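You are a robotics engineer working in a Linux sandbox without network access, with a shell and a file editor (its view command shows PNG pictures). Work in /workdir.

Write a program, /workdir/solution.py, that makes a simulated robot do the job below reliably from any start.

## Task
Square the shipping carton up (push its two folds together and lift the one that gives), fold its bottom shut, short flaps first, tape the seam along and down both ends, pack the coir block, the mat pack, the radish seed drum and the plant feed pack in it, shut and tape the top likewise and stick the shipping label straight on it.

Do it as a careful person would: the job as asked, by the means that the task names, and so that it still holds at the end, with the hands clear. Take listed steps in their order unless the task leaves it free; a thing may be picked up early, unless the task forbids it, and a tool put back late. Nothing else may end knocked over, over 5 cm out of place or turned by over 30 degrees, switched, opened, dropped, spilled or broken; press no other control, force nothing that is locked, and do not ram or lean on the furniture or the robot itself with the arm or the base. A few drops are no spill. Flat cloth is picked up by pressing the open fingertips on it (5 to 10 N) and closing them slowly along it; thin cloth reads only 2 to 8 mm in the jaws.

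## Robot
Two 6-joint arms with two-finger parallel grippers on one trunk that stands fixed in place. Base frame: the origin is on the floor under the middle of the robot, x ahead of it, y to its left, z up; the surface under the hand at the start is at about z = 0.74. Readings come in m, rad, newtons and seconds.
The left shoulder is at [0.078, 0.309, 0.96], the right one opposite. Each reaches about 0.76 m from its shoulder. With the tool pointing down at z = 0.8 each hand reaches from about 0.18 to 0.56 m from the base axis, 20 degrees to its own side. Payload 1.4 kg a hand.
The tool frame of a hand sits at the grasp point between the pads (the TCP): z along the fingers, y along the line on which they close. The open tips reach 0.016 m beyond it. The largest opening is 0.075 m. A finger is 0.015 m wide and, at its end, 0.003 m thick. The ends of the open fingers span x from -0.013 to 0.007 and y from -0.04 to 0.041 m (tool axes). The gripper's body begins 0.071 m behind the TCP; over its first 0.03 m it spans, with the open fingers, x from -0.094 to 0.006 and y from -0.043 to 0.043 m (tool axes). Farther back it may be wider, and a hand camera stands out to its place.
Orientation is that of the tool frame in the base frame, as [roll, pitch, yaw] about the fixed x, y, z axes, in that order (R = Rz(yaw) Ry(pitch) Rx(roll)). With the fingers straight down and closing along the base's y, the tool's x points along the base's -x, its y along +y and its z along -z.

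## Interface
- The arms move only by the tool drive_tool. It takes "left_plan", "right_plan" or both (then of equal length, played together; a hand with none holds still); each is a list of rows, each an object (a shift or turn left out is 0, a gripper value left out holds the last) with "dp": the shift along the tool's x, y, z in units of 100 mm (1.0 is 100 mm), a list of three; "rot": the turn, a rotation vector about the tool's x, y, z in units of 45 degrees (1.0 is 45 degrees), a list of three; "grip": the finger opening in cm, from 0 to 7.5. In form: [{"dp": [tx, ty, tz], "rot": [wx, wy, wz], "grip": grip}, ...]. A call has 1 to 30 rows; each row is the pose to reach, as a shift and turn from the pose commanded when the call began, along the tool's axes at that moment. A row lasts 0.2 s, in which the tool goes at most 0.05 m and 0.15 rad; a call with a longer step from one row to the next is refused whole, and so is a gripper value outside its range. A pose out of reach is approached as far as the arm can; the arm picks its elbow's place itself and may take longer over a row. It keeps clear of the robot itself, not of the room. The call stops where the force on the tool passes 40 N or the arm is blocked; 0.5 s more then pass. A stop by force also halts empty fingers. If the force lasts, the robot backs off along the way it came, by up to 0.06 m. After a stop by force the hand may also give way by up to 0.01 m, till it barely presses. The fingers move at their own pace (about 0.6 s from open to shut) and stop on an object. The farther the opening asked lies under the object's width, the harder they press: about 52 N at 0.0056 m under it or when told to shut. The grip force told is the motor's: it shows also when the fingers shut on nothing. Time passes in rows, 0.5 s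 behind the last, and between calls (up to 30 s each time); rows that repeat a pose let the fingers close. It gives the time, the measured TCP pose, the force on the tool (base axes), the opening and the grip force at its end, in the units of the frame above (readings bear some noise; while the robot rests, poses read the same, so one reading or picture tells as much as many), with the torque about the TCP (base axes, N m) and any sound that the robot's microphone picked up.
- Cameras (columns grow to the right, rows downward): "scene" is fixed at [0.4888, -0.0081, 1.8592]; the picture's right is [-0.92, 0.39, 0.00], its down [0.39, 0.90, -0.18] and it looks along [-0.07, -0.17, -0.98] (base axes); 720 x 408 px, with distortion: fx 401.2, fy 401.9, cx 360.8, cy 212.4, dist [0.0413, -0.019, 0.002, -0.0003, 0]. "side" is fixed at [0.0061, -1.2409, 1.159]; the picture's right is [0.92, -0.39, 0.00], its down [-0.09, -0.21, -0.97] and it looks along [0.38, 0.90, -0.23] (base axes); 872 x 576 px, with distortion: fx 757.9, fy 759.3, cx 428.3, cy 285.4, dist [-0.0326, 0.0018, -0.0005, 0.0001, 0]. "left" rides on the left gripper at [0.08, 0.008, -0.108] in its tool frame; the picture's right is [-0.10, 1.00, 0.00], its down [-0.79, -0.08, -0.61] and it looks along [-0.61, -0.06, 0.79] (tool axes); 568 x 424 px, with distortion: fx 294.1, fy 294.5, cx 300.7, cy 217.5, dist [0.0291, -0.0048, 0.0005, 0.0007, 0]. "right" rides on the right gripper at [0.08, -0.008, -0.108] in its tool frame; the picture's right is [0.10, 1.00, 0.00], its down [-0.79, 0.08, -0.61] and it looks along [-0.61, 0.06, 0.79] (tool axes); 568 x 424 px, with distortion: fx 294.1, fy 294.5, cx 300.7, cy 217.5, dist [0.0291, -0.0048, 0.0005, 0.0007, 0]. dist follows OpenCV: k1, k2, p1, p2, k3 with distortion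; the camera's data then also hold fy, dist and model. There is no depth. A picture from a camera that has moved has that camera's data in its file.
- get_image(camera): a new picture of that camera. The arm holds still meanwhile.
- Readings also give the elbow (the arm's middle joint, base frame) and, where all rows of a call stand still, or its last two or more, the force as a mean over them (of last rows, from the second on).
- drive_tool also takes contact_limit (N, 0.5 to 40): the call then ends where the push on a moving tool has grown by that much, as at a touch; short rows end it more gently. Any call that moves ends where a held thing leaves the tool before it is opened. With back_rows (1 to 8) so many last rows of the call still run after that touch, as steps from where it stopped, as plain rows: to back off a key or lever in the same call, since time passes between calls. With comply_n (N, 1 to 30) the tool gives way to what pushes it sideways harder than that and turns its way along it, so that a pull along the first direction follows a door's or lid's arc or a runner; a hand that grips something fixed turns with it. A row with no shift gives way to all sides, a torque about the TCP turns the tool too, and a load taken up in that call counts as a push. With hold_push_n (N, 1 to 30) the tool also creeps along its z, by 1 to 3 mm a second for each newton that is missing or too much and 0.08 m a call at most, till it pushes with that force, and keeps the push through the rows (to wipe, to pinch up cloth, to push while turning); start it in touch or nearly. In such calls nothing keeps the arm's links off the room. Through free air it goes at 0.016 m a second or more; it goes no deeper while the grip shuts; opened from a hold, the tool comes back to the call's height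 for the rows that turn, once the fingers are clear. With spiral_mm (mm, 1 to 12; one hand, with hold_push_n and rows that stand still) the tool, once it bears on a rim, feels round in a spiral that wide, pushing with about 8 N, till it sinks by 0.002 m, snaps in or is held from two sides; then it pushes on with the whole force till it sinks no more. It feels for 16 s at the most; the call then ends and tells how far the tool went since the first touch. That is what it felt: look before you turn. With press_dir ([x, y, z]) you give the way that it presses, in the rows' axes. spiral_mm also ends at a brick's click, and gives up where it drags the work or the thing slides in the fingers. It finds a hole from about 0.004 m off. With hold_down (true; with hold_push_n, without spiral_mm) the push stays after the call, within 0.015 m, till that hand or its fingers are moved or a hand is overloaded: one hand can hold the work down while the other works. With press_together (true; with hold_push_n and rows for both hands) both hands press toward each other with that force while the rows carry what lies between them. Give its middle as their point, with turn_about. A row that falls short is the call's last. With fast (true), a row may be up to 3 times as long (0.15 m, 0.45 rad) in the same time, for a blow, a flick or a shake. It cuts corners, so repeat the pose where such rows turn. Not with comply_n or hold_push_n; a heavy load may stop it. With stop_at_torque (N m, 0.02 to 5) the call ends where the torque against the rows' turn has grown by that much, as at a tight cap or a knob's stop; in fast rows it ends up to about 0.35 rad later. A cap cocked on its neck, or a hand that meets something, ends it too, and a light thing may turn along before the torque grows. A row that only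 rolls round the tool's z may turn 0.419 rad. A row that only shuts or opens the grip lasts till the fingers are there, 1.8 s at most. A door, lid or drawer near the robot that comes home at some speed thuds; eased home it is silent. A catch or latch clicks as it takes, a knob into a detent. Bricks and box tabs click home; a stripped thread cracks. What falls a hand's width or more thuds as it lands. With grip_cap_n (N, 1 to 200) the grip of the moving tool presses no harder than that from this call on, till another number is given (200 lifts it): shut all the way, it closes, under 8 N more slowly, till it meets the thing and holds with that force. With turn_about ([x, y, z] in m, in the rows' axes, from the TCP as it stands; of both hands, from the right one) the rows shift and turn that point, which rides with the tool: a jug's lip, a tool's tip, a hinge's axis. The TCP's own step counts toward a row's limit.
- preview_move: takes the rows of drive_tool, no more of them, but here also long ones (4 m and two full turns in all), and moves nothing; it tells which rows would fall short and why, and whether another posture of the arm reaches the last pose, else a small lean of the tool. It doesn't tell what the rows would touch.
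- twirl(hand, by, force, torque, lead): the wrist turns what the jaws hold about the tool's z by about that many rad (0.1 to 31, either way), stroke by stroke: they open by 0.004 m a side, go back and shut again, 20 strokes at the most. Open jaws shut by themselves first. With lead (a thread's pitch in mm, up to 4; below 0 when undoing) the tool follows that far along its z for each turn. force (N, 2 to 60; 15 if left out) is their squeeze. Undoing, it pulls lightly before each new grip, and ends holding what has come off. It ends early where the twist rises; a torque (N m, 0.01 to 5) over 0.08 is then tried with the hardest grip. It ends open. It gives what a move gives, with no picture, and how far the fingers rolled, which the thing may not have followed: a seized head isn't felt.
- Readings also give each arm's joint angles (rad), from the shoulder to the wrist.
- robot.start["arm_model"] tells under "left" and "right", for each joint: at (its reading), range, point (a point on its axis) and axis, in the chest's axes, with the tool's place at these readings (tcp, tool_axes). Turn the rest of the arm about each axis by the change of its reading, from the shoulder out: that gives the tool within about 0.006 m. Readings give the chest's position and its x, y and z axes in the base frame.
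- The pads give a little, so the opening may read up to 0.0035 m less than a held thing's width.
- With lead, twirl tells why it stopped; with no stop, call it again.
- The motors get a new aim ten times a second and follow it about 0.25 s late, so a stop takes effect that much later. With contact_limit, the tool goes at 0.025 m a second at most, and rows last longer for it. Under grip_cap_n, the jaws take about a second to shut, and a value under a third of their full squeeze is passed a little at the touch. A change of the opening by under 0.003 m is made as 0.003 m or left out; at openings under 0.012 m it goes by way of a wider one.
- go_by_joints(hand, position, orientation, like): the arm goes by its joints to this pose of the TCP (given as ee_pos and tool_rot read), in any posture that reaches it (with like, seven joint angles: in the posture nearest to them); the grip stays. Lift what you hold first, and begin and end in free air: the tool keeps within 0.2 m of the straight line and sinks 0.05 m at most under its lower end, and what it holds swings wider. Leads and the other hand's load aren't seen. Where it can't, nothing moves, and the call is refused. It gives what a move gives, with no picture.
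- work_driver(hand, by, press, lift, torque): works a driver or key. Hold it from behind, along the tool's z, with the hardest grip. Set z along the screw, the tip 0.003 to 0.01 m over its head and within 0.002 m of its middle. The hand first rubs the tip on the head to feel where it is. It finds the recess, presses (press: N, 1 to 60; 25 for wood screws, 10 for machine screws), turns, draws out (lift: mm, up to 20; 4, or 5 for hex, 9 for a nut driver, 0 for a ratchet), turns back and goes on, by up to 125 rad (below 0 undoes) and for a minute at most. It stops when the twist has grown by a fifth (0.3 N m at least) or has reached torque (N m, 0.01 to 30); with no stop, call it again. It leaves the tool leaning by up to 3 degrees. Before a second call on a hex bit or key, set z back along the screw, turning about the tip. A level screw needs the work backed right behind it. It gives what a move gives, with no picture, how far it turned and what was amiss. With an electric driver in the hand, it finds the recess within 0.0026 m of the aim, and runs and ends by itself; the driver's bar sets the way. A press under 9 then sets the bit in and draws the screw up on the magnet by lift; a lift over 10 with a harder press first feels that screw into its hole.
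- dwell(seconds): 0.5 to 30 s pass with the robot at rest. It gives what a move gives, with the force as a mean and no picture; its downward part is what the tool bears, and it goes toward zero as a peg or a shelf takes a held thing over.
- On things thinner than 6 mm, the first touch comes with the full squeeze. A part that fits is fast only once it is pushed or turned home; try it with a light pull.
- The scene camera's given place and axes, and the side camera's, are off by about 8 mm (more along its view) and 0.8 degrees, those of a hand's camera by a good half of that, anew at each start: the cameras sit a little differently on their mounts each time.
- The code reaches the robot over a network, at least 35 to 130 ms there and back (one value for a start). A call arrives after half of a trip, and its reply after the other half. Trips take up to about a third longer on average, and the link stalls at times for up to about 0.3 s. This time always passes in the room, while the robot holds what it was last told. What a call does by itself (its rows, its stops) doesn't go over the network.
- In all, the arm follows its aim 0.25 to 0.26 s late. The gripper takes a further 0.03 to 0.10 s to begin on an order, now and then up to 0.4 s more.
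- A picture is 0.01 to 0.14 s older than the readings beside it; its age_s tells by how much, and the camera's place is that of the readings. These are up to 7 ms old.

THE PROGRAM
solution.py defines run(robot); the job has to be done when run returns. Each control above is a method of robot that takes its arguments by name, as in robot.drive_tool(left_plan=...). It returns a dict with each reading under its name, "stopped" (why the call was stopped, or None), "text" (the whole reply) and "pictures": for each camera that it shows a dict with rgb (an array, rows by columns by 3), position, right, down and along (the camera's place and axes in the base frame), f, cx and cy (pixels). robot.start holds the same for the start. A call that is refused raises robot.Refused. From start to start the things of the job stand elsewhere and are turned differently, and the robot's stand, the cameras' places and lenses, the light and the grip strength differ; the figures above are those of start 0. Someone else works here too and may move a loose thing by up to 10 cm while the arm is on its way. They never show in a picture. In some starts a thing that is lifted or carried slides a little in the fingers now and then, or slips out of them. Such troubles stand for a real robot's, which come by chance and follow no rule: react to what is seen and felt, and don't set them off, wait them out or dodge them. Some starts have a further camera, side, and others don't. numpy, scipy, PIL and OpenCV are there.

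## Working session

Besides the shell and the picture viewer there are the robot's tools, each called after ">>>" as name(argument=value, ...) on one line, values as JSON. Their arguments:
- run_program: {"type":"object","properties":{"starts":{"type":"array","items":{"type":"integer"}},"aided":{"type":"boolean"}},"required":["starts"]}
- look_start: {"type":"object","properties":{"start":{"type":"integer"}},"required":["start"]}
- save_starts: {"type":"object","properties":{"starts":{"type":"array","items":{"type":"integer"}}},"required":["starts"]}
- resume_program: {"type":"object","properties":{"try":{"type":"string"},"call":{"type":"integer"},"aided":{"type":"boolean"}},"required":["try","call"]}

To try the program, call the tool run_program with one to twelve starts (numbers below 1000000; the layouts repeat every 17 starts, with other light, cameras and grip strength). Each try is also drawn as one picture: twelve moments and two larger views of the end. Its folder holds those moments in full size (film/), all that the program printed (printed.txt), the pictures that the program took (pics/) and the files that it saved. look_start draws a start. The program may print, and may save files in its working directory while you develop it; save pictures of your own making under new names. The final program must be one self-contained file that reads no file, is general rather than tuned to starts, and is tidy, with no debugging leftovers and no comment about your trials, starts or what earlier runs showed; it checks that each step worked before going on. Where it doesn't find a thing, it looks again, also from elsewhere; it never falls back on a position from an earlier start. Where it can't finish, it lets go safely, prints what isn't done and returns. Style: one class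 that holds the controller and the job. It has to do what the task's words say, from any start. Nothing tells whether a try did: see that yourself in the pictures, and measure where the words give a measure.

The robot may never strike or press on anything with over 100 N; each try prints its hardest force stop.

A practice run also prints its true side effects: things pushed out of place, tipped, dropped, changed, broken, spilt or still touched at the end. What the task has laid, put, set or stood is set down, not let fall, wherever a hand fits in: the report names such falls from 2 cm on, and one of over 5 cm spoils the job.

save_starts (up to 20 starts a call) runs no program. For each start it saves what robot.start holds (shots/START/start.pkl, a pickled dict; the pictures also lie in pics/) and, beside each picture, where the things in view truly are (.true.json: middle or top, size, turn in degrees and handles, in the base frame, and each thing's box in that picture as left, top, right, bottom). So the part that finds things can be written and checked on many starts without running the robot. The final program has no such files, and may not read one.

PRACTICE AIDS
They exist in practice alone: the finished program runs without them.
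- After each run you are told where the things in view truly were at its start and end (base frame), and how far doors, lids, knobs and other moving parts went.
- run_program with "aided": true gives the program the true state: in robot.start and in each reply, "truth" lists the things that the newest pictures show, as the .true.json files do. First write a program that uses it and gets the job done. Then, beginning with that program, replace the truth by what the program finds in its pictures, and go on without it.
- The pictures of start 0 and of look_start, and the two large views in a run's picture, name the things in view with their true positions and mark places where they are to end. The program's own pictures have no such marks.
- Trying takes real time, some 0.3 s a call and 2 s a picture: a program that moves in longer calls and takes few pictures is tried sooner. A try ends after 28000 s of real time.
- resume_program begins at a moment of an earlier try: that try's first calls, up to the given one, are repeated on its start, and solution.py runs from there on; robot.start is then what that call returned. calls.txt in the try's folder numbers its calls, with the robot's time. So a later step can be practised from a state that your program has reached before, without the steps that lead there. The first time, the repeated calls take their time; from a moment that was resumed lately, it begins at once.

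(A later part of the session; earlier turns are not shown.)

```bash
cd /workdir && grep -n "spot mat\|confirm mat\|^>>\|   free\|   reloc\|   place\|spot tabl" runs/110_start134/log.txt | cut -c1-150 | head -48; sed -n '/^>> standing the carton bottom up at -90/,/^== 245/p' runs/110_start134/log.txt | grep -v spot | cut -c1-150 | head -26
```

```text
6:   spot tabl 0.79/0.8 at 555,-366 -35
10:   spot mat  0.84/1.0 err -6,8,-3 -3
45:   spot tabl 0.85/0.8 at 555,-384 -35
49:   spot mat  0.86/1.0 err 1,-1,-1 1
56:>> moving the mat pack aside
57:   relocate right [0.45, -0.05, 0.742] 7.818 0.141 0.036
59:   confirm mat  1.00/1.0 err 6,1,-1 -0
75:   spot mat  0.87/1.0 err 0,-2,-1 -1
81:>> moving the mat pack aside
82:   relocate right [0.375, -0.125, 0.742] 7.473 0.0 0.036
85:   confirm mat  1.00/1.0 err 1,-1,-1 -0
101:   spot mat  0.88/1.0 err 2,-1,-1 1
107:>> laying the tape gun ready
127:   spot mat  0.88/1.0 err 2,-1,-1 1
133:>> sliding the carton
147:   spot mat  0.85/1.0 err 2,-1,-1 1
153:>> squaring the carton
205:   spot mat  0.65/0.6 NO err 0,-5,-1 -2
206:   spot mat  0.65/0.6 NO err 1,-5,-1 -2
212:>> sliding the carton
237:   spot mat  0.49/0.3 NO err -119,-94,-1 -38
238:   spot mat  0.48/0.4 NO err -161,-148,-1 -40
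245:>> standing the carton bottom up at -90 degrees
275:   spot mat  0.57/0.5 NO err 24,-32,-1 -88
276:   spot mat  0.60/0.8 NO err 7,-33,-1 -89
281:>> folding the bottom's short flaps
324:   spot mat  0.35/0.3 NO err -85,-6,-1 19
325:   spot mat  0.49/0.4 NO err -17,-34,-1 -86
330:>> standing the carton bottom up at -33 degrees
358:   spot mat  0.00/0.0 NO
359:   spot mat  0.00/0.0 NO
364:>> folding the bottom's long flaps
>> standing the carton bottom up at -90 degrees
   carry left 70 1 2.718 0.174 0.037 [0.425, -0.12, 0.867]
 225 477s L 309,-143,906 e2,2,-6 r1 F0,0,3 g40
   confirm 0.82/158 at 458,-200,820 y-100 w92 1,0,1,0 0,0,0,-2 err 0,-2,-1 max 2
 229 480s L 359,-156,900 e2,-2,0 r0 F-4,5,4 g40
      box b:1,0,0,0 t:0,0,0,0 w89 [0.461, -0.201, 0.745] y-101 t0
 230 482s L 362,-159,912 e5,-5,12 r3 F-2,1,2 g3
      box b:1,0,0,-7 t:0,0,0,0 w88 [0.46, -0.201, 0.748] y-102 t2
 231 484s L 408,-157,1011 e3,-1,-7 r0 F-1,-1,-5 g3
      box b:1,0,0,-2 t:0,0,0,0 w88 [0.397, -0.176, 0.819] y-100 t37
 232 486s L 461,-148,1052 e0,2,-9 r1 F-10,7,-5 g3
      box b:1,0,0,-2 t:0,0,0,0 w88 [0.365, -0.156, 0.886] y-97 t64
 233 487s L 483,-129,1049 e1,0,-6 r1 F-12,6,-6 g3
      box b:1,0,0,-2 t:0,0,0,0 w88 [0.338, -0.14, 0.923] y-94 t83
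 234 489s L 481,-96,1004 e1,1,-16 r1 F11,-6,1 g3
      box b:1,0,0,-3 t:0,0,0,0 w88 [0.313, -0.116, 0.908] y-90 t95
 235 492s L 504,-99,999 e1,-4,22 r2 F11,-5,6 g3
      box b:1,0,0,10 t:0,0,0,0 w89 [0.342, -0.12, 0.92] y-90 t100
 236 492s L 506,-100,994 e4,-4,17 r4 F7,-4,3 g40
      box b:1,0,0,0 t:0,0,0,0 w88 [0.345, -0.117, 0.919] y-89 t103
 237 494s L 504,-98,1032 e1,-2,8 r2 F-6,3,-3 g40
      box b:0,0,0,-1 t:0,0,0,0 w88 [0.335, -0.134, 0.88] y-86 t90
 238 496s R 302,-257,1048 e-2,3,1 r0 F4,-2,4 g0
      box b:0,0,0,-1 t:1,0,0,0 w88 [0.335, -0.134, 0.88] y-86 t90
 239 499s L 338,40,1048 e0,-1,-3 r0 F8,-3,4 g0
      box b:0,0,0,-1 t:1,0,1,0 w88 [0.335, -0.134, 0.88] y-86 t90
```

```bash
cd /workdir && grep -n "def in_the_way" -A12 src/75_goods.py; grep -n "def free_spot" -A32 src/75_goods.py; sed -n '105,184p' src/50_find.py
```

```text
83:    def in_the_way(self):
84-        """The goods that lie where the work will be, the worst first, or far off behind it."""
85-        goods = [self.things[name] for name in GOODS if name in self.things]
86-        gaps = {good.kind: self.zone_gap(lattice(solid(good)[0], 3)).min() for good in goods}
87-        far = {good.kind for good in goods if self.reach_to(good.p) > 0.6 and not self.moved[good.kind]}
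88-        wanted = {name: 0.012 - 0.009 * self.moved[name] - 0.003 * self.tries[f"moving the {name} aside"] for name in gaps}
89-        return sorted((name for name in gaps if name in far or gaps[name] < wanted[name]), key=gaps.get)
90-
91-    def steering(self, name, risk, hand, sense, tilt, steps):
92-        """Poses in which the straight edge of one finger pushes one of the goods along, curving toward the arm as its reach allows."""
93-        good, foot = self.things[name], arm_foot(hand)
94-
95-        def poses(place, yaw, behind=0.0, up=0.0):
139:    def free_spot(self, hand, good, hold, taker=None):
140-        """Where to set down one of the goods that is held so: clear of the work, and handy for the hand that is to take it next."""
141-        name, size = good.kind, good.size
142-        x, y = grid(np.arange(0.2, 0.8, 0.025), np.arange(-0.8, 0.81, 0.025))
143-        spots = np.c_[x, y, 0 * x + self.table_z]
144-        spots = spots[norm(spots - arm_foot(hand)) < 0.7]
145-        around = spots[:, None] + np.vstack([circle(norm(size[:2]) / 2, height)[::3] for height in (0.005, size[2])])
146-        gap = np.min([self.free_room(np.hstack([around, around + 0.04 * Z]), (name,)).min(1), self.zone_gap(around).min(1),
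147-                      *[norm(spots - self.things[other].p) - 0.085 for other in GOODS if other in self.things and other != name]], 0)
148-        away = (spots - arm_foot(taker or hand))[:, :2]
149-        cost = 6 * np.maximum(1 - gap / 0.04, 0) ** 2 + ((norm(away) - 0.36) / 0.12) ** 2 + 2 * norm(spots - good.p)
150-        cost += (np.maximum(-SIDE[hand] * spots[:, 1], 0) / 0.1) ** 2
151-        k, turn = grid(np.argsort(cost + 50 * np.maximum(norm(spots - arm_foot(hand)) - 0.65, 0))[:60], range(-60, 61, 15))
152-        turns = rot(Z, heading(away[k]) - heading(-hold.R[:, 0]) + turn)
153-        p, R = (spots[k] + turns @ hold.p)[:, None] + vec(ZERO, 0.05 * Z), turns[:, None] @ ([hold.R] * 2)
154-        put = self.rate(hand, p, R, 0.075, cost[k] + (turn / 70) ** 2, ("table",), (name, "arm"), ample=0.02)[0]
155-        return changed(put, place=changed(good, p=spots[k[put.index]], R=turns[put.index]))
156-
157-    def relocate(self, name, taker=None):
158-        def plan(hand):
159-            pinch = self.pinch(hand, name)
160-            put = self.free_spot(hand, self.things[name], pinch.hold, taker)
161-            return changed(put, cost=pinch.cost + put.cost, pinch=pinch, balls=np.vstack([pinch.balls, put.balls]))
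162-
163-        best = cheapest(plan, SIDE)
164-        log('   relocate', best.pinch.hand, best.place.p, best.cost, best.pinch.cost, best.pinch.gap)
165-        self.make_way(OTHER[best.pinch.hand], best.balls)
166-        self.pick(name, best.pinch)
167-        self.put_down(best.pinch.hand, best.place)
168-        self.moved[name] += 1
169-
170-    def slot_pose(self, hand, name):
171-        """How the hand gets lowest over a place in the carton: the opening is hardly larger than it, and its camera's bracket meets a flap."""
    def fit_carton(self, views, guess, reaches):
        """Fits the carton's place, squareness and loose flaps to its outline. Its score is the share of the outline that shows."""
        loose = [(wall, end) for wall in WALLS for end in (-1, 1) if end not in self.taped and guess.angle > 5]
        spread = np.r_[0.03, 0.03, 0.002, 15, 0.5 if self.taped or guess.angle < 5 else 15, [6] * len(loose)]
        others = [box for name, thing in self.things.items() if name != "carton" for box in solid(thing)]

        def model(x):
            carton = changed(guess, R=rot(Z, x[3]) @ guess.R, angle=guess.angle + x[4])
            low = min(plate.centre @ carton.R[2] - np.abs(carton.R[2] @ plate.axes) @ plate.half
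                      for key, plate in carton_plates(carton).items() if key in WALLS or key in loose and abs(carton.R[2, 1]) > 0.5)
            carton.p = vec(*guess.p[:2], self.table_z - low + CARD * (bool(self.taped) and carton.R[2, 1] > 0.5)) + x[:3]
            carton.flaps = guess.flaps | {key: guess.flaps.get(key, 0) + turn for key, turn in zip(loose, x[5:])}
            return carton, placed(carton_plates(carton).values(), carton.p, carton.R)

        def misses(x):
            boxes = model(x)[1]
            return np.concatenate([((project(view, spots(boxes, which, local)) - found) * normal).sum(1)
                                   for view, which, local, found, normal in matches])

        x = np.zeros(len(spread))
        for reach in reaches:
            boxes, matches, count = model(x)[1], [], 1
            for view in views:
                which, local, normal = outline(view, boxes)
                points = spots(boxes, which, local)
                pixels = project(view, points)
                offset, fall = find_steps(view, pixels, normal, reach if view.camera in SIDE else max(reach / 2.5, 3))
                shown = ~behind(view.p, points, others) & (sample(view.open, pixels + vec(-5, 0, 5)[:, None, None] * normal).min(0) > 0.5)
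                good, count = shown & (fall > 0.18), count + shown.sum()
                matches.append((view, which[good], local[good], (pixels + offset[:, None] * normal)[good], normal[good]))
            x = improve(misses, x, spread, reach / 4, 0.15)
        return changed(model(x)[0], score=np.sum(np.abs(misses(x)) < 2) / count, count=count)

    def scan_flap(self, views, carton, key):
        """The angle at which the free edges of a flap show, if that is clearly another than the one assumed."""
        others = placed([plate for other, plate in carton_plates(carton).items() if other != key], carton.p, carton.R)
        places = np.vstack([np.linspace((-0.9, 1, 0), (0.9, 1, 0), 16), *[np.linspace((side, -0.2, 0), (side, 0.9, 0), 6) for side in (-1, 1)]])
        assumed, angles, scores = carton.flaps[key], np.arange(-60, 96, 2), []
        for angle in angles:
            flap = placed([carton_plates(changed(carton, flaps={key: angle}))[key]], carton.p, carton.R)[0]
            points, along = flap.centre + places * (1, key[1], 1) * flap.half @ flap.axes.T, flap.axes.T[[0] * 16 + [1] * 12]
            weights = [sample(view.open, project(view, points)) * ~behind(view.p, points, others) for view in views]
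            scores.append((np.sum(np.multiply(weights, [edginess(view, points, along) for view in views])) + 4) / (np.sum(weights) + 12))
        needed = max(np.max(scores, where=np.abs(angles - assumed) < 7, initial=0) + 0.12, 0.71 if assumed > 75 else 0.57)
        return angles[np.argmax(scores)] if max(scores) > needed else assumed

    def find_carton(self, views, before):
        """Finds the carton as the last step should have left it or, failing that, as it may be instead."""
        expected, reaches = self.things["carton"], (24, 14, 8, 5, 3)

        def anywhere(guess, some=views):
            points = np.vstack([lattice(plate._replace(half=plate.half * (0.93, 0.93, 0)), 3)[::3] for plate in carton_plates(guess).values()])
            found = search(some, [("card", points @ guess.R.T)], guess.p[2], lambda p: norm(p - guess.p) < (0.2 if best.score > 0.3 else 0.35), range(-90, 90, 10))
            return self.fit_carton(views, changed(guess, p=found.p, R=found.R @ guess.R) if found.score else guess, reaches)

        best = self.fit_carton(views, expected, reaches)
        if best.score < 0.75:
            guesses = [expected, before]
            if abs(expected.R[2, 2]) > 0.5:
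                guesses += [changed(expected, angle=angle, p=vec(*expected.p[:2], self.table_z + CARD + WIDTH / 2 * sin(angle))) for angle in (20, 40, 60)]
            fits = [best, self.fit_carton(views, before, reaches), *map(anywhere, guesses)]
            if max(fit.score for fit in fits) < 0.65:
                fits += [anywhere(guess, views[-1:]) for guess in guesses]
                fits += [self.fit_carton(views, changed(guess, p=guess.p + vec(x, y, 0)), (50, 35, *reaches))
                         for guess, x, y in product((expected, before), *[(-0.06, 0, 0.06)] * 2)]
            log('   guesses', [round(fit.score, 2) for fit in fits[:7]], max(fit.score for fit in fits))
            best = max(fits, key=lambda fit: fit.score + 0.03 * (fit is fits[0]))
        end = round(best.R[2, 1])
        if end and end not in self.taped:
            covered = min(best.flaps[wall, end] for wall in LONG) > 35
            flaps = best.flaps | {(wall, end): self.scan_flap(views, best, (wall, end)) for wall in (LONG if covered else WALLS)}
            best = best if flaps == best.flaps else self.fit_carton(views, changed(best, flaps=flaps), reaches[2:])
        log('   carton', self.tell_carton(best))
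        if best.score < 0.45:
            raise Trouble("the carton is not to be made out")
        self.things["carton"] = best

    def watch(self, hand):
        self.aim_camera(hand, self.things["carton"].p, vec(0.4, -0.65 * SIDE[hand], -0.65), 0.36)
```

```bash
cd /workdir && export OMP_NUM_THREADS=1 && grep -n "^==\|squaring \[\|park" runs/110_start134/log.txt | head -14 | cut -c1-150; cat > /tmp/t.py <<'E'
import sys; sys.path.insert(0,'/workdir')
from off import *
r='110_start134'; ims=[]
for n in marks(r)[1:2]+marks(r)[5:6]:
    s=mark(r,n); s.rehearsal=None
    x,y=np.mgrid[0.9:0.1:-0.004,0.4:-0.9:-0.004]; P=np.dstack([x,y,0*x+s.table_z])
    zg=np.minimum(s.zone_gap(P+0.005*Z),s.zone_gap(P+.028*Z)); fr=s.free_room(P+0.03*Z,())
    z=s.zones; s.zones={'work':z['work']}; zw=np.minimum(s.zone_gap(P+0.005*Z),s.zone_gap(P+.028*Z)); s.zones=z
    im=np.full(x.shape+(3,),230,np.uint8); im[zg<.012]=(255,200,120); im[zw<.012]=(255,120,120); im[fr<=0.002]=(90,90,90)
    for h in SIDE:
        for d in (.55,.65): im[abs(norm(P-arm_foot(h))-d)<.002]=(0,0,255)
    ims.append(im); print(n,list(s.zones),{k:t.p[:2] for k,t in s.things.items()})
mont(ims,2,700)
E
python3 /tmp/t.py 2>&1 | tail -3 | cut -c1-600
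```

```text
52:== 80 cal
54:   squaring [0.4, -0.28, 0.748] -110.0 0.618 0.432 0.13 0.013 0.112 {'r': 'l carry_carton:1444', 'g': 'lr bend:1368', 'a': 'r lay_out:1322', 'c': (
55:   park True True [0.24, -0.74, 0.771] 30.0 0.03 4.008 0.509 0.052
78:== 101 moving the mat pack aside
79:   squaring [0.4, -0.28, 0.749] -110.0 0.623 0.435 0.13 0.013 0.112 {'r': 'l carry_carton:1444', 'g': 'lr bend:1368', 'a': 'r lay_out:1322', 'c': (
80:   park True True [0.24, -0.74, 0.771] 30.0 0.029 4.008 0.509 0.052
104:== 123 moving the mat pack aside
105:   squaring [0.4, -0.28, 0.748] -110.0 0.625 0.436 0.13 0.013 0.112 {'r': 'l carry_carton:1444', 'g': 'lr bend:1368', 'a': 'lr lay_out:1324', 'c':
106:   park True True [0.24, -0.74, 0.771] 30.0 0.029 4.008 0.509 0.052
130:== 144 laying the tape gun ready
131:   squaring [0.4, -0.28, 0.748] -110.0 0.625 0.436 0.13 0.013 0.112 {'r': 'l carry_carton:1444', 'g': 'lr bend:1368', 'a': 'r lay_out:1322', 'c': 
132:   park True False [0.24, -0.74, 0.771] 30.0 0.029 0.0 0.509 0.052
150:== 162 sliding the carton
151:   squaring [0.393, -0.295, 0.749] -112.336 0.0 -1.377 0.161 0.013 0.134 {'r': 'l carry_carton:1444', 'g': 'l carry_carton:1444', 'a': 'l carry_ca
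    z=s.zones; s.zones={'work':z['work']}; zw=np.minimum(s.zone_gap(P+0.005*Z),s.zone_gap(P+.028*Z)); s.zones=z
                               ~^^^^^^^^
KeyError: 'work'
```

View /workdir/v/a.png

```text
The path /workdir/v/a.png does not exist. Please provide a valid path.
```

```bash
cd /workdir && export OMP_NUM_THREADS=1 && sed -i "s/s=mark(r,n); s.rehearsal=None/s=mark(r,n); s.rehearsal=None; s.plan_work(); s.plan_squaring(); s.plan_parking(); pickle.dump(vars(s),open('\/tmp\/s134_%d.pk'%n,'wb'))/; s/for n in marks(r)\[1:2\]+marks(r)\[5:6\]/for n in (80,101)/; s/^r='110/import off; off.QUIET=[1]\nr='110/" /tmp/t.py; python3 /tmp/t.py 2>&1 | tail -3 | cut -c1-600
```

```text
    log('   work', self.work.spot, self.work.yaw, best.cost, best.room, best.gap, best.apart, best.why)
                                                                                              ^^^^^^^^
AttributeError: 'types.SimpleNamespace' object has no attribute 'why'
```

View /workdir/v/a.png

```text
The path /workdir/v/a.png does not exist. Please provide a valid path.
```

```bash
cd /workdir && export OMP_NUM_THREADS=1 && sed -i "s/s.rehearsal=None; s.plan_work/s.__class__=Dev; s.robot=Record(T={},fake=True); s.rehearsal=None; s.plan_work/" /tmp/t.py; python3 /tmp/t.py 2>&1 | tail -3 | cut -c1-600
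```

```text
80 ['work', 'squaring', 'gun'] {'leaflet': array([ 0.648, -0.496]), 'carton': array([ 0.332, -0.358]), 'feeder': array([0.58 , 0.089]), 'gun': array([ 0.236, -0.644]), 'coir block': array([ 0.637, -0.326]), 'mat pack': array([ 0.576, -0.219]), 'radish seed drum': array([ 0.517, -0.473]), 'plant feed pack': array([ 0.478, -0.552])}
101 ['work', 'squaring', 'gun'] {'leaflet': array([ 0.648, -0.496]), 'carton': array([ 0.331, -0.357]), 'feeder': array([0.58 , 0.089]), 'gun': array([ 0.236, -0.644]), 'coir block': array([ 0.637, -0.326]), 'radish seed drum': array([ 0.517, -0.473]), 'plant feed pack': array([ 0.478, -0.552]), 'mat pack': array([ 0.45, -0.05])}
```

View /workdir/v/a.png

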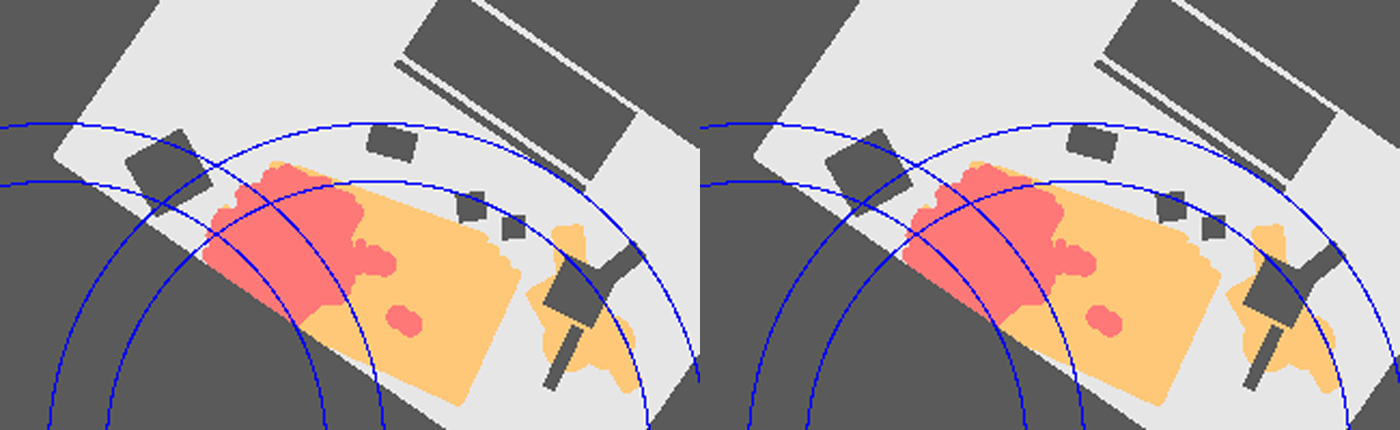

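```bash
cd /workdir && export OMP_NUM_THREADS=1 && grep -n "self.moved" src/*.py | cut -c1-140; cat > e111.py <<'E'
from ed import *
put('in_the_way','''
    def in_the_way(self):
        """The goods that lie where the work will be, the worst first, or far off behind it. With each try at one, more of it may jut in."""
        found = {}
        for name in GOODS.keys() & self.things.keys():
            good, tries = self.things[name], self.tries[f"moving the {name} aside"]
            gaps = np.sort(self.zone_gap(lattice(solid(good)[0], 3)))
            if gaps[:3 * tries + 1].max() < max(0.012 - 0.005 * tries, 0.003) or self.reach_to(good.p) > 0.6 and name not in self.moved:
                found[name] = gaps[0], name
        return sorted(found, key=found.get)
''')
sub("self.moved[name] += 1","self.moved.add(name)")
sub("set(), set(), Counter()","set(), set(), set()")
sub('''        gap = np.min([self.free_room(np.hstack([around, around + 0.04 * Z]), (name,)).min(1), self.zone_gap(around).min(1),
                      *[norm(spots - self.things[other].p) - 0.085 for other in GOODS if other in self.things and other != name]], 0)
''','''        gaps = np.min([self.free_room(around, (name,)), self.free_room(around + 0.04 * Z, (name,)), self.zone_gap(around)], 0)
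        gap = np.min([gaps.min(1), *[norm(spots - self.things[other].p) - 0.085 for other in GOODS if other in self.things and other != name]], 0)
''')
sub('''        cost += (np.maximum(-SIDE[hand] * spots[:, 1], 0) / 0.1) ** 2
''','''        cost += (np.maximum(-SIDE[hand] * spots[:, 1], 0) / 0.1) ** 2 + 30 * np.mean(gaps < 0.004, 1)
''')
E
python3 e111.py; cat > /tmp/t.py <<'E'
import sys; sys.path.insert(0,'/workdir')
from off import *
for n in (80,101):
    s=Dev.__new__(Dev); vars(s).update(pickle.load(open('/tmp/s134_%d.pk'%n,'rb'))); s.moved=set(s.moved)
    print(n,s.in_the_way())
    for name in GOODS:
      try:
        p=s.pinch('right',name); put=s.free_spot('right',s.things[name],p.hold); g=np.sort(s.zone_gap(lattice(solid(put.place)[0],3)))
        print(name,s.things[name].p[:2],round(p.cost,1),'->',put.place.p[:2],int(heading(put.place.R[:,0])),round(put.cost,1),round(put.room,3),round(put.gap,3),g[[0,3,6]])
      except Trouble as t: print(name,t)
E
python3 /tmp/t.py 2>&1 | tail -12 | cut -c1-200; grep -h "relocate" runs/10[3-9]_*/log.txt runs/110_*/log.txt | awk '{c=$6-$7; if(c>3.5) print $2,$3,$4,c}' | sort | head -40
```

```text
src/30_control.py:25:        self.taped, self.fallen, self.moved = set(), set(), Counter()
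src/75_goods.py:87:        far = {good.kind for good in goods if self.reach_to(good.p) > 0.6 and not self.moved[good.kind]}
src/75_goods.py:88:        wanted = {name: 0.012 - 0.009 * self.moved[name] - 0.003 * self.tries[f"moving the {name} aside"] for name in gap
src/75_goods.py:168:        self.moved[name] += 1
80 ['mat pack']
coir block [ 0.637 -0.326] 1.4 -> [ 0.2  -0.55] 179 9.6 0.623 0.013 [0.034 0.043 0.051]
mat pack [ 0.576 -0.219] 0.1 -> [ 0.55 -0.4 ] 33 9.6 0.402 0.023 [0.007 0.027 0.035]
radish seed drum [ 0.517 -0.473] 0.0 -> [ 0.2  -0.55] -150 3.0 0.717 0.025 [0.04  0.054 0.06 ]
plant feed pack [ 0.478 -0.552] 0.0 -> [ 0.2  -0.55] 14 1.9 0.724 0.024 [0.047 0.059 0.061]
101 ['mat pack']
coir block [ 0.637 -0.326] 1.4 -> [ 0.2  -0.55] 179 9.6 0.623 0.013 [0.034 0.043 0.051]
mat pack [ 0.45 -0.05] 0.0 -> [ 0.2  -0.55] -90 11.4 0.783 0.026 [0.021 0.031 0.032]
radish seed drum [ 0.517 -0.473] 0.0 -> [ 0.2  -0.55] -150 3.0 0.717 0.025 [0.04  0.055 0.06 ]
plant feed pack [ 0.478 -0.552] 0.0 -> [ 0.2  -0.55] 14 1.9 0.724 0.024 [0.047 0.059 0.061]
left [0.45, 0.175, 3.701
left [0.45, 0.175, 3.733
left [0.45, 0.175, 3.74
left [0.475, 0.175, 3.716
left [0.5, 0.175, 3.905
left [0.5, 0.175, 3.908
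left [0.5, 0.175, 3.911
left [0.5, 0.175, 3.913
right [0.3, 0.1, 5.703
right [0.3, 0.1, 5.917
right [0.325, 0.125, 4.349
right [0.325, 0.175, 6.243
right [0.35, -0.5, 5.276
right [0.375, -0.125, 7.473
right [0.45, -0.05, 7.677
right [0.45, -0.475, 4.863
right [0.475, -0.4, 4.342
right [0.525, -0.525, 4.799
right [0.7, -0.325, 5.805
```

```bash
cd /workdir && export OMP_NUM_THREADS=1 && cat > e111b.py <<'E'
from ed import *
put('free_spot','''
    def free_spot(self, hand, good, hold, taker=None):
        """Where to set down one of the goods that is held so: clear of the work, and handy for the hand that is to take it next."""
        def crowding(places, points):
            points = places[:, None] + points
            gaps = np.min([self.free_room(points, (name,)) - 0.008, self.free_room(points + 0.04 * Z, (name,)), self.zone_gap(points)], 0)
            gap = np.min([gaps.min(1), *[norm(places - self.things[other].p) - 0.085 for other in GOODS.keys() & self.things.keys() - {name}]], 0)
            return 3 * np.maximum(1 - gap / 0.04, 0) ** 2 + 20 * np.mean(gaps < 0.004, 1)

        name, size = good.kind, good.size
        x, y = grid(np.arange(0.2, 0.8, 0.025), np.arange(-0.8, 0.81, 0.025))
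        spots = np.c_[x, y, 0 * x + self.table_z]
        spots = spots[norm(spots - arm_foot(hand)) < 0.7]
        away = (spots - arm_foot(taker or hand))[:, :2]
        cost = ((norm(away) - 0.36) / 0.12) ** 2 + 2 * norm(spots - good.p) + (np.maximum(-SIDE[hand] * spots[:, 1], 0) / 0.1) ** 2
        cost += crowding(spots, np.vstack([circle(norm(size[:2]) / 2, height)[::3] for height in (0.005, size[2])]))
        k, turn = grid(np.argsort(cost + 50 * np.maximum(norm(spots - arm_foot(hand)) - 0.65, 0))[:60], range(-60, 61, 15))
        turns = rot(Z, heading(away[k]) - heading(-hold.R[:, 0]) + turn)
        cost = cost[k] + (turn / 70) ** 2 + crowding(spots[k], lattice(Box(size[2] / 2 * Z, size / 2, EYE)) @ np.swapaxes(turns, 1, 2))
        p, R = (spots[k] + turns @ hold.p)[:, None] + vec(ZERO, 0.05 * Z), turns[:, None] @ ([hold.R] * 2)
        put = self.rate(hand, p, R, 0.075, cost, ("table",), (name, "arm"), ample=0.02)[0]
        return changed(put, place=changed(good, p=spots[k[put.index]], R=turns[put.index]))
''')
E
python3 e111b.py; sed -i 's/g\[\[0,3,6\]\])/g[[0,3,6]],s.free_room(lattice(solid(put.place)[0],3),(name,)).min().round(3))/' /tmp/t.py; python3 /tmp/t.py 2>&1 | tail -12 | cut -c1-200; grep -n "def rate" -A26 src/30_control.py | cut -c1-190; grep -n "def cheapest" -A16 src/*.py | cut -c1-160
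```

```text
80 ['mat pack']
coir block [ 0.637 -0.326] 1.4 -> [ 0.2  -0.55] 164 11.2 0.556 0.01 [0.036 0.042 0.049] 0.018
mat pack [ 0.576 -0.219] 0.1 -> [ 0.2   -0.775] -58 10.1 0.505 0.059 [-0.001 -0.001  0.016] 0.034
radish seed drum [ 0.517 -0.473] 0.0 -> [ 0.25  -0.575] 169 4.5 0.673 0.026 [0.014 0.021 0.035] 0.02
plant feed pack [ 0.478 -0.552] 0.0 -> [ 0.45  -0.575] 114 2.4 0.23 0.034 [0.033 0.036 0.038] 0.047
101 ['mat pack']
coir block [ 0.637 -0.326] 1.4 -> [ 0.2  -0.55] 164 11.3 0.556 0.01 [0.036 0.042 0.049] 0.018
mat pack [ 0.45 -0.05] 0.0 -> [ 0.2  -0.55] -30 14.3 0.783 0.008 [0.03  0.045 0.047] 0.023
radish seed drum [ 0.517 -0.473] 0.0 -> [ 0.25  -0.575] 169 4.5 0.673 0.026 [0.014 0.021 0.035] 0.02
plant feed pack [ 0.478 -0.552] 0.0 -> [ 0.45  -0.575] 114 2.3 0.23 0.034 [0.033 0.036 0.039] 0.048
270:    def rate(self, hand, p, R, grip=0.0, cost=0.0, touch=(), ignore=(), extra=None, ample=0.03, spare=0.3):
271-        """Costs of candidate runs of tool poses (candidates by steps); extra holds further boxes for each step."""
272-        p, R = np.broadcast_to(p, R.shape[:-1]), R
273-        q, room = true_inverse(p, R, hand, self.arms[hand].error)
274-        room = room.min(1) - (np.abs(np.diff(q, axis=1)).max((1, 2), initial=0) > 1.5)
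275-        cost = cost + 4 * np.maximum(1 - room / spare, 0) ** 2
276-        keep = np.flatnonzero(room > 0.03)
277-        if not len(keep):
278-            raise Trouble(f"no pose of the {hand} hand reaches there")
279-        keep = keep[np.argsort(cost[keep])[:min(600, 2000 // q.shape[1])]]
280-        balls = self.balls(hand, q[keep], grip)
281-        if extra is None:
282-            gap = self.clearance(hand, balls, touch, ignore).min(1)
283-        else:
284-            gap = np.min([self.clearance(hand, balls[:, k], touch, ignore, more) for k, more in enumerate(extra)], 0)
285-        cost = cost[keep] + 6 * np.maximum(1 - gap / ample, 0) ** 2
286-        return [Record(index=keep[k], cost=cost[k], gap=gap[k], room=room[keep[k]], balls=balls[k],
287-                       ways=[Way(*pose) for pose in zip(p[keep[k]], R[keep[k]])]) for k in np.argsort(cost)[:60]]
288-
289-    def easer(self, hand, ways, pitches, skews=(0,), tilts=(0,)):
290-        """A function that turns poses about the fingertips, as little as the arm needs to get through the given ones."""
291-        skew, tilt, pitch = grid(skews, tilts, pitches)
292-        before, after = rot(Z, skew), rot(X, tilt) @ rot(Y, pitch)
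293-        R = before[:, None] @ np.array([way.R for way in ways]) @ after[:, None]
294-        k = self.rate(hand, np.array([way.p + way.R @ TIP for way in ways]) - R @ TIP, R, ways[0].grip,
295-                      (skew ** 2 + tilt ** 2 + pitch ** 2 / 2) / 20 ** 2, ignore=("table", "carton", "arm"), ample=0.02, spare=0.2)[0].index
296-        return lambda way: by_tip(way.p + way.R @ TIP, before[k] @ way.R @ after[k], way.grip, way.push)
src/10_shapes.py:73:def cheapest(plan, choices, enough=0):
src/10_shapes.py-74-    """The cheapest of the plans that can be made for the choices, or the first one that is cheap enough."""
src/10_shapes.py-75-    plans, fault = [], Trouble("there is no room")
src/10_shapes.py-76-    for choice in choices:
src/10_shapes.py-77-        try:
src/10_shapes.py-78-            plans.append(plan(choice))
src/10_shapes.py-79-        except Trouble as trouble:
src/10_shapes.py-80-            fault = trouble
src/10_shapes.py-81-        if plans and plans[-1].cost < enough:
src/10_shapes.py-82-            break
src/10_shapes.py-83-    if not plans:
src/10_shapes.py-84-        raise fault
src/10_shapes.py-85-    return min(plans, key=lambda made: made.cost)
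```

```bash
cd /workdir && ls && cat mk fin && wc -l src/*.py
```

```text
L
Q
S
__pycache__
a.py
all21
b.py
base.py
bx
c.py
col.py
ctl.py
det.py
dev.py
dry.py
drycls.py
e107.py
e108.py
e109.py
e111.py
e111b.py
ed.py
ends.py
feas.py
fin
ge.py
j1.py
j2.py
j3.py
j4.py
j5.py
j_crush.py
last
lf.py
lib.py
mk
mont.py
new.py
nw.py
off.py
old
pics
pk.py
rs
runs
scenes.pk
shots
show
solution.py
src
st.py
st_gun.py
st_t1.py
start0
stop.py
t1.py
t2.py
t5.py
tl
tl.py
tp.py
v
viz.py
x1.py
#!/bin/bash
# mk STARTS|- job files : builds the dev solution.py and dry-runs it
cd /workdir; cat src/[0-8]*.py > lib.py; cat lib.py dev.py ${@:2} > solution.py; [ $1 = - ] && python3 -m py_compile solution.py || ./dry.py $1 2>&1 | tail -${TAIL:-6}
#!/bin/bash
# builds the final solution.py
cd /workdir; cat src/*.py | grep -vE '^\s*(log\(|self\.pic\(|self\.lab\(|self\.mark\()' > solution.py; python3 -m py_compile solution.py; wc solution.py
   218 src/00_geometry.py
    85 src/10_shapes.py
   135 src/20_vision.py
   164 src/25_looks.py
   357 src/30_control.py
   122 src/40_look.py
   222 src/50_find.py
   305 src/60_carton.py
   211 src/70_tape.py
   230 src/75_goods.py
    97 src/78_label.py
   191 src/80_job.py
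     4 src/90_run.py
  2341 total
```

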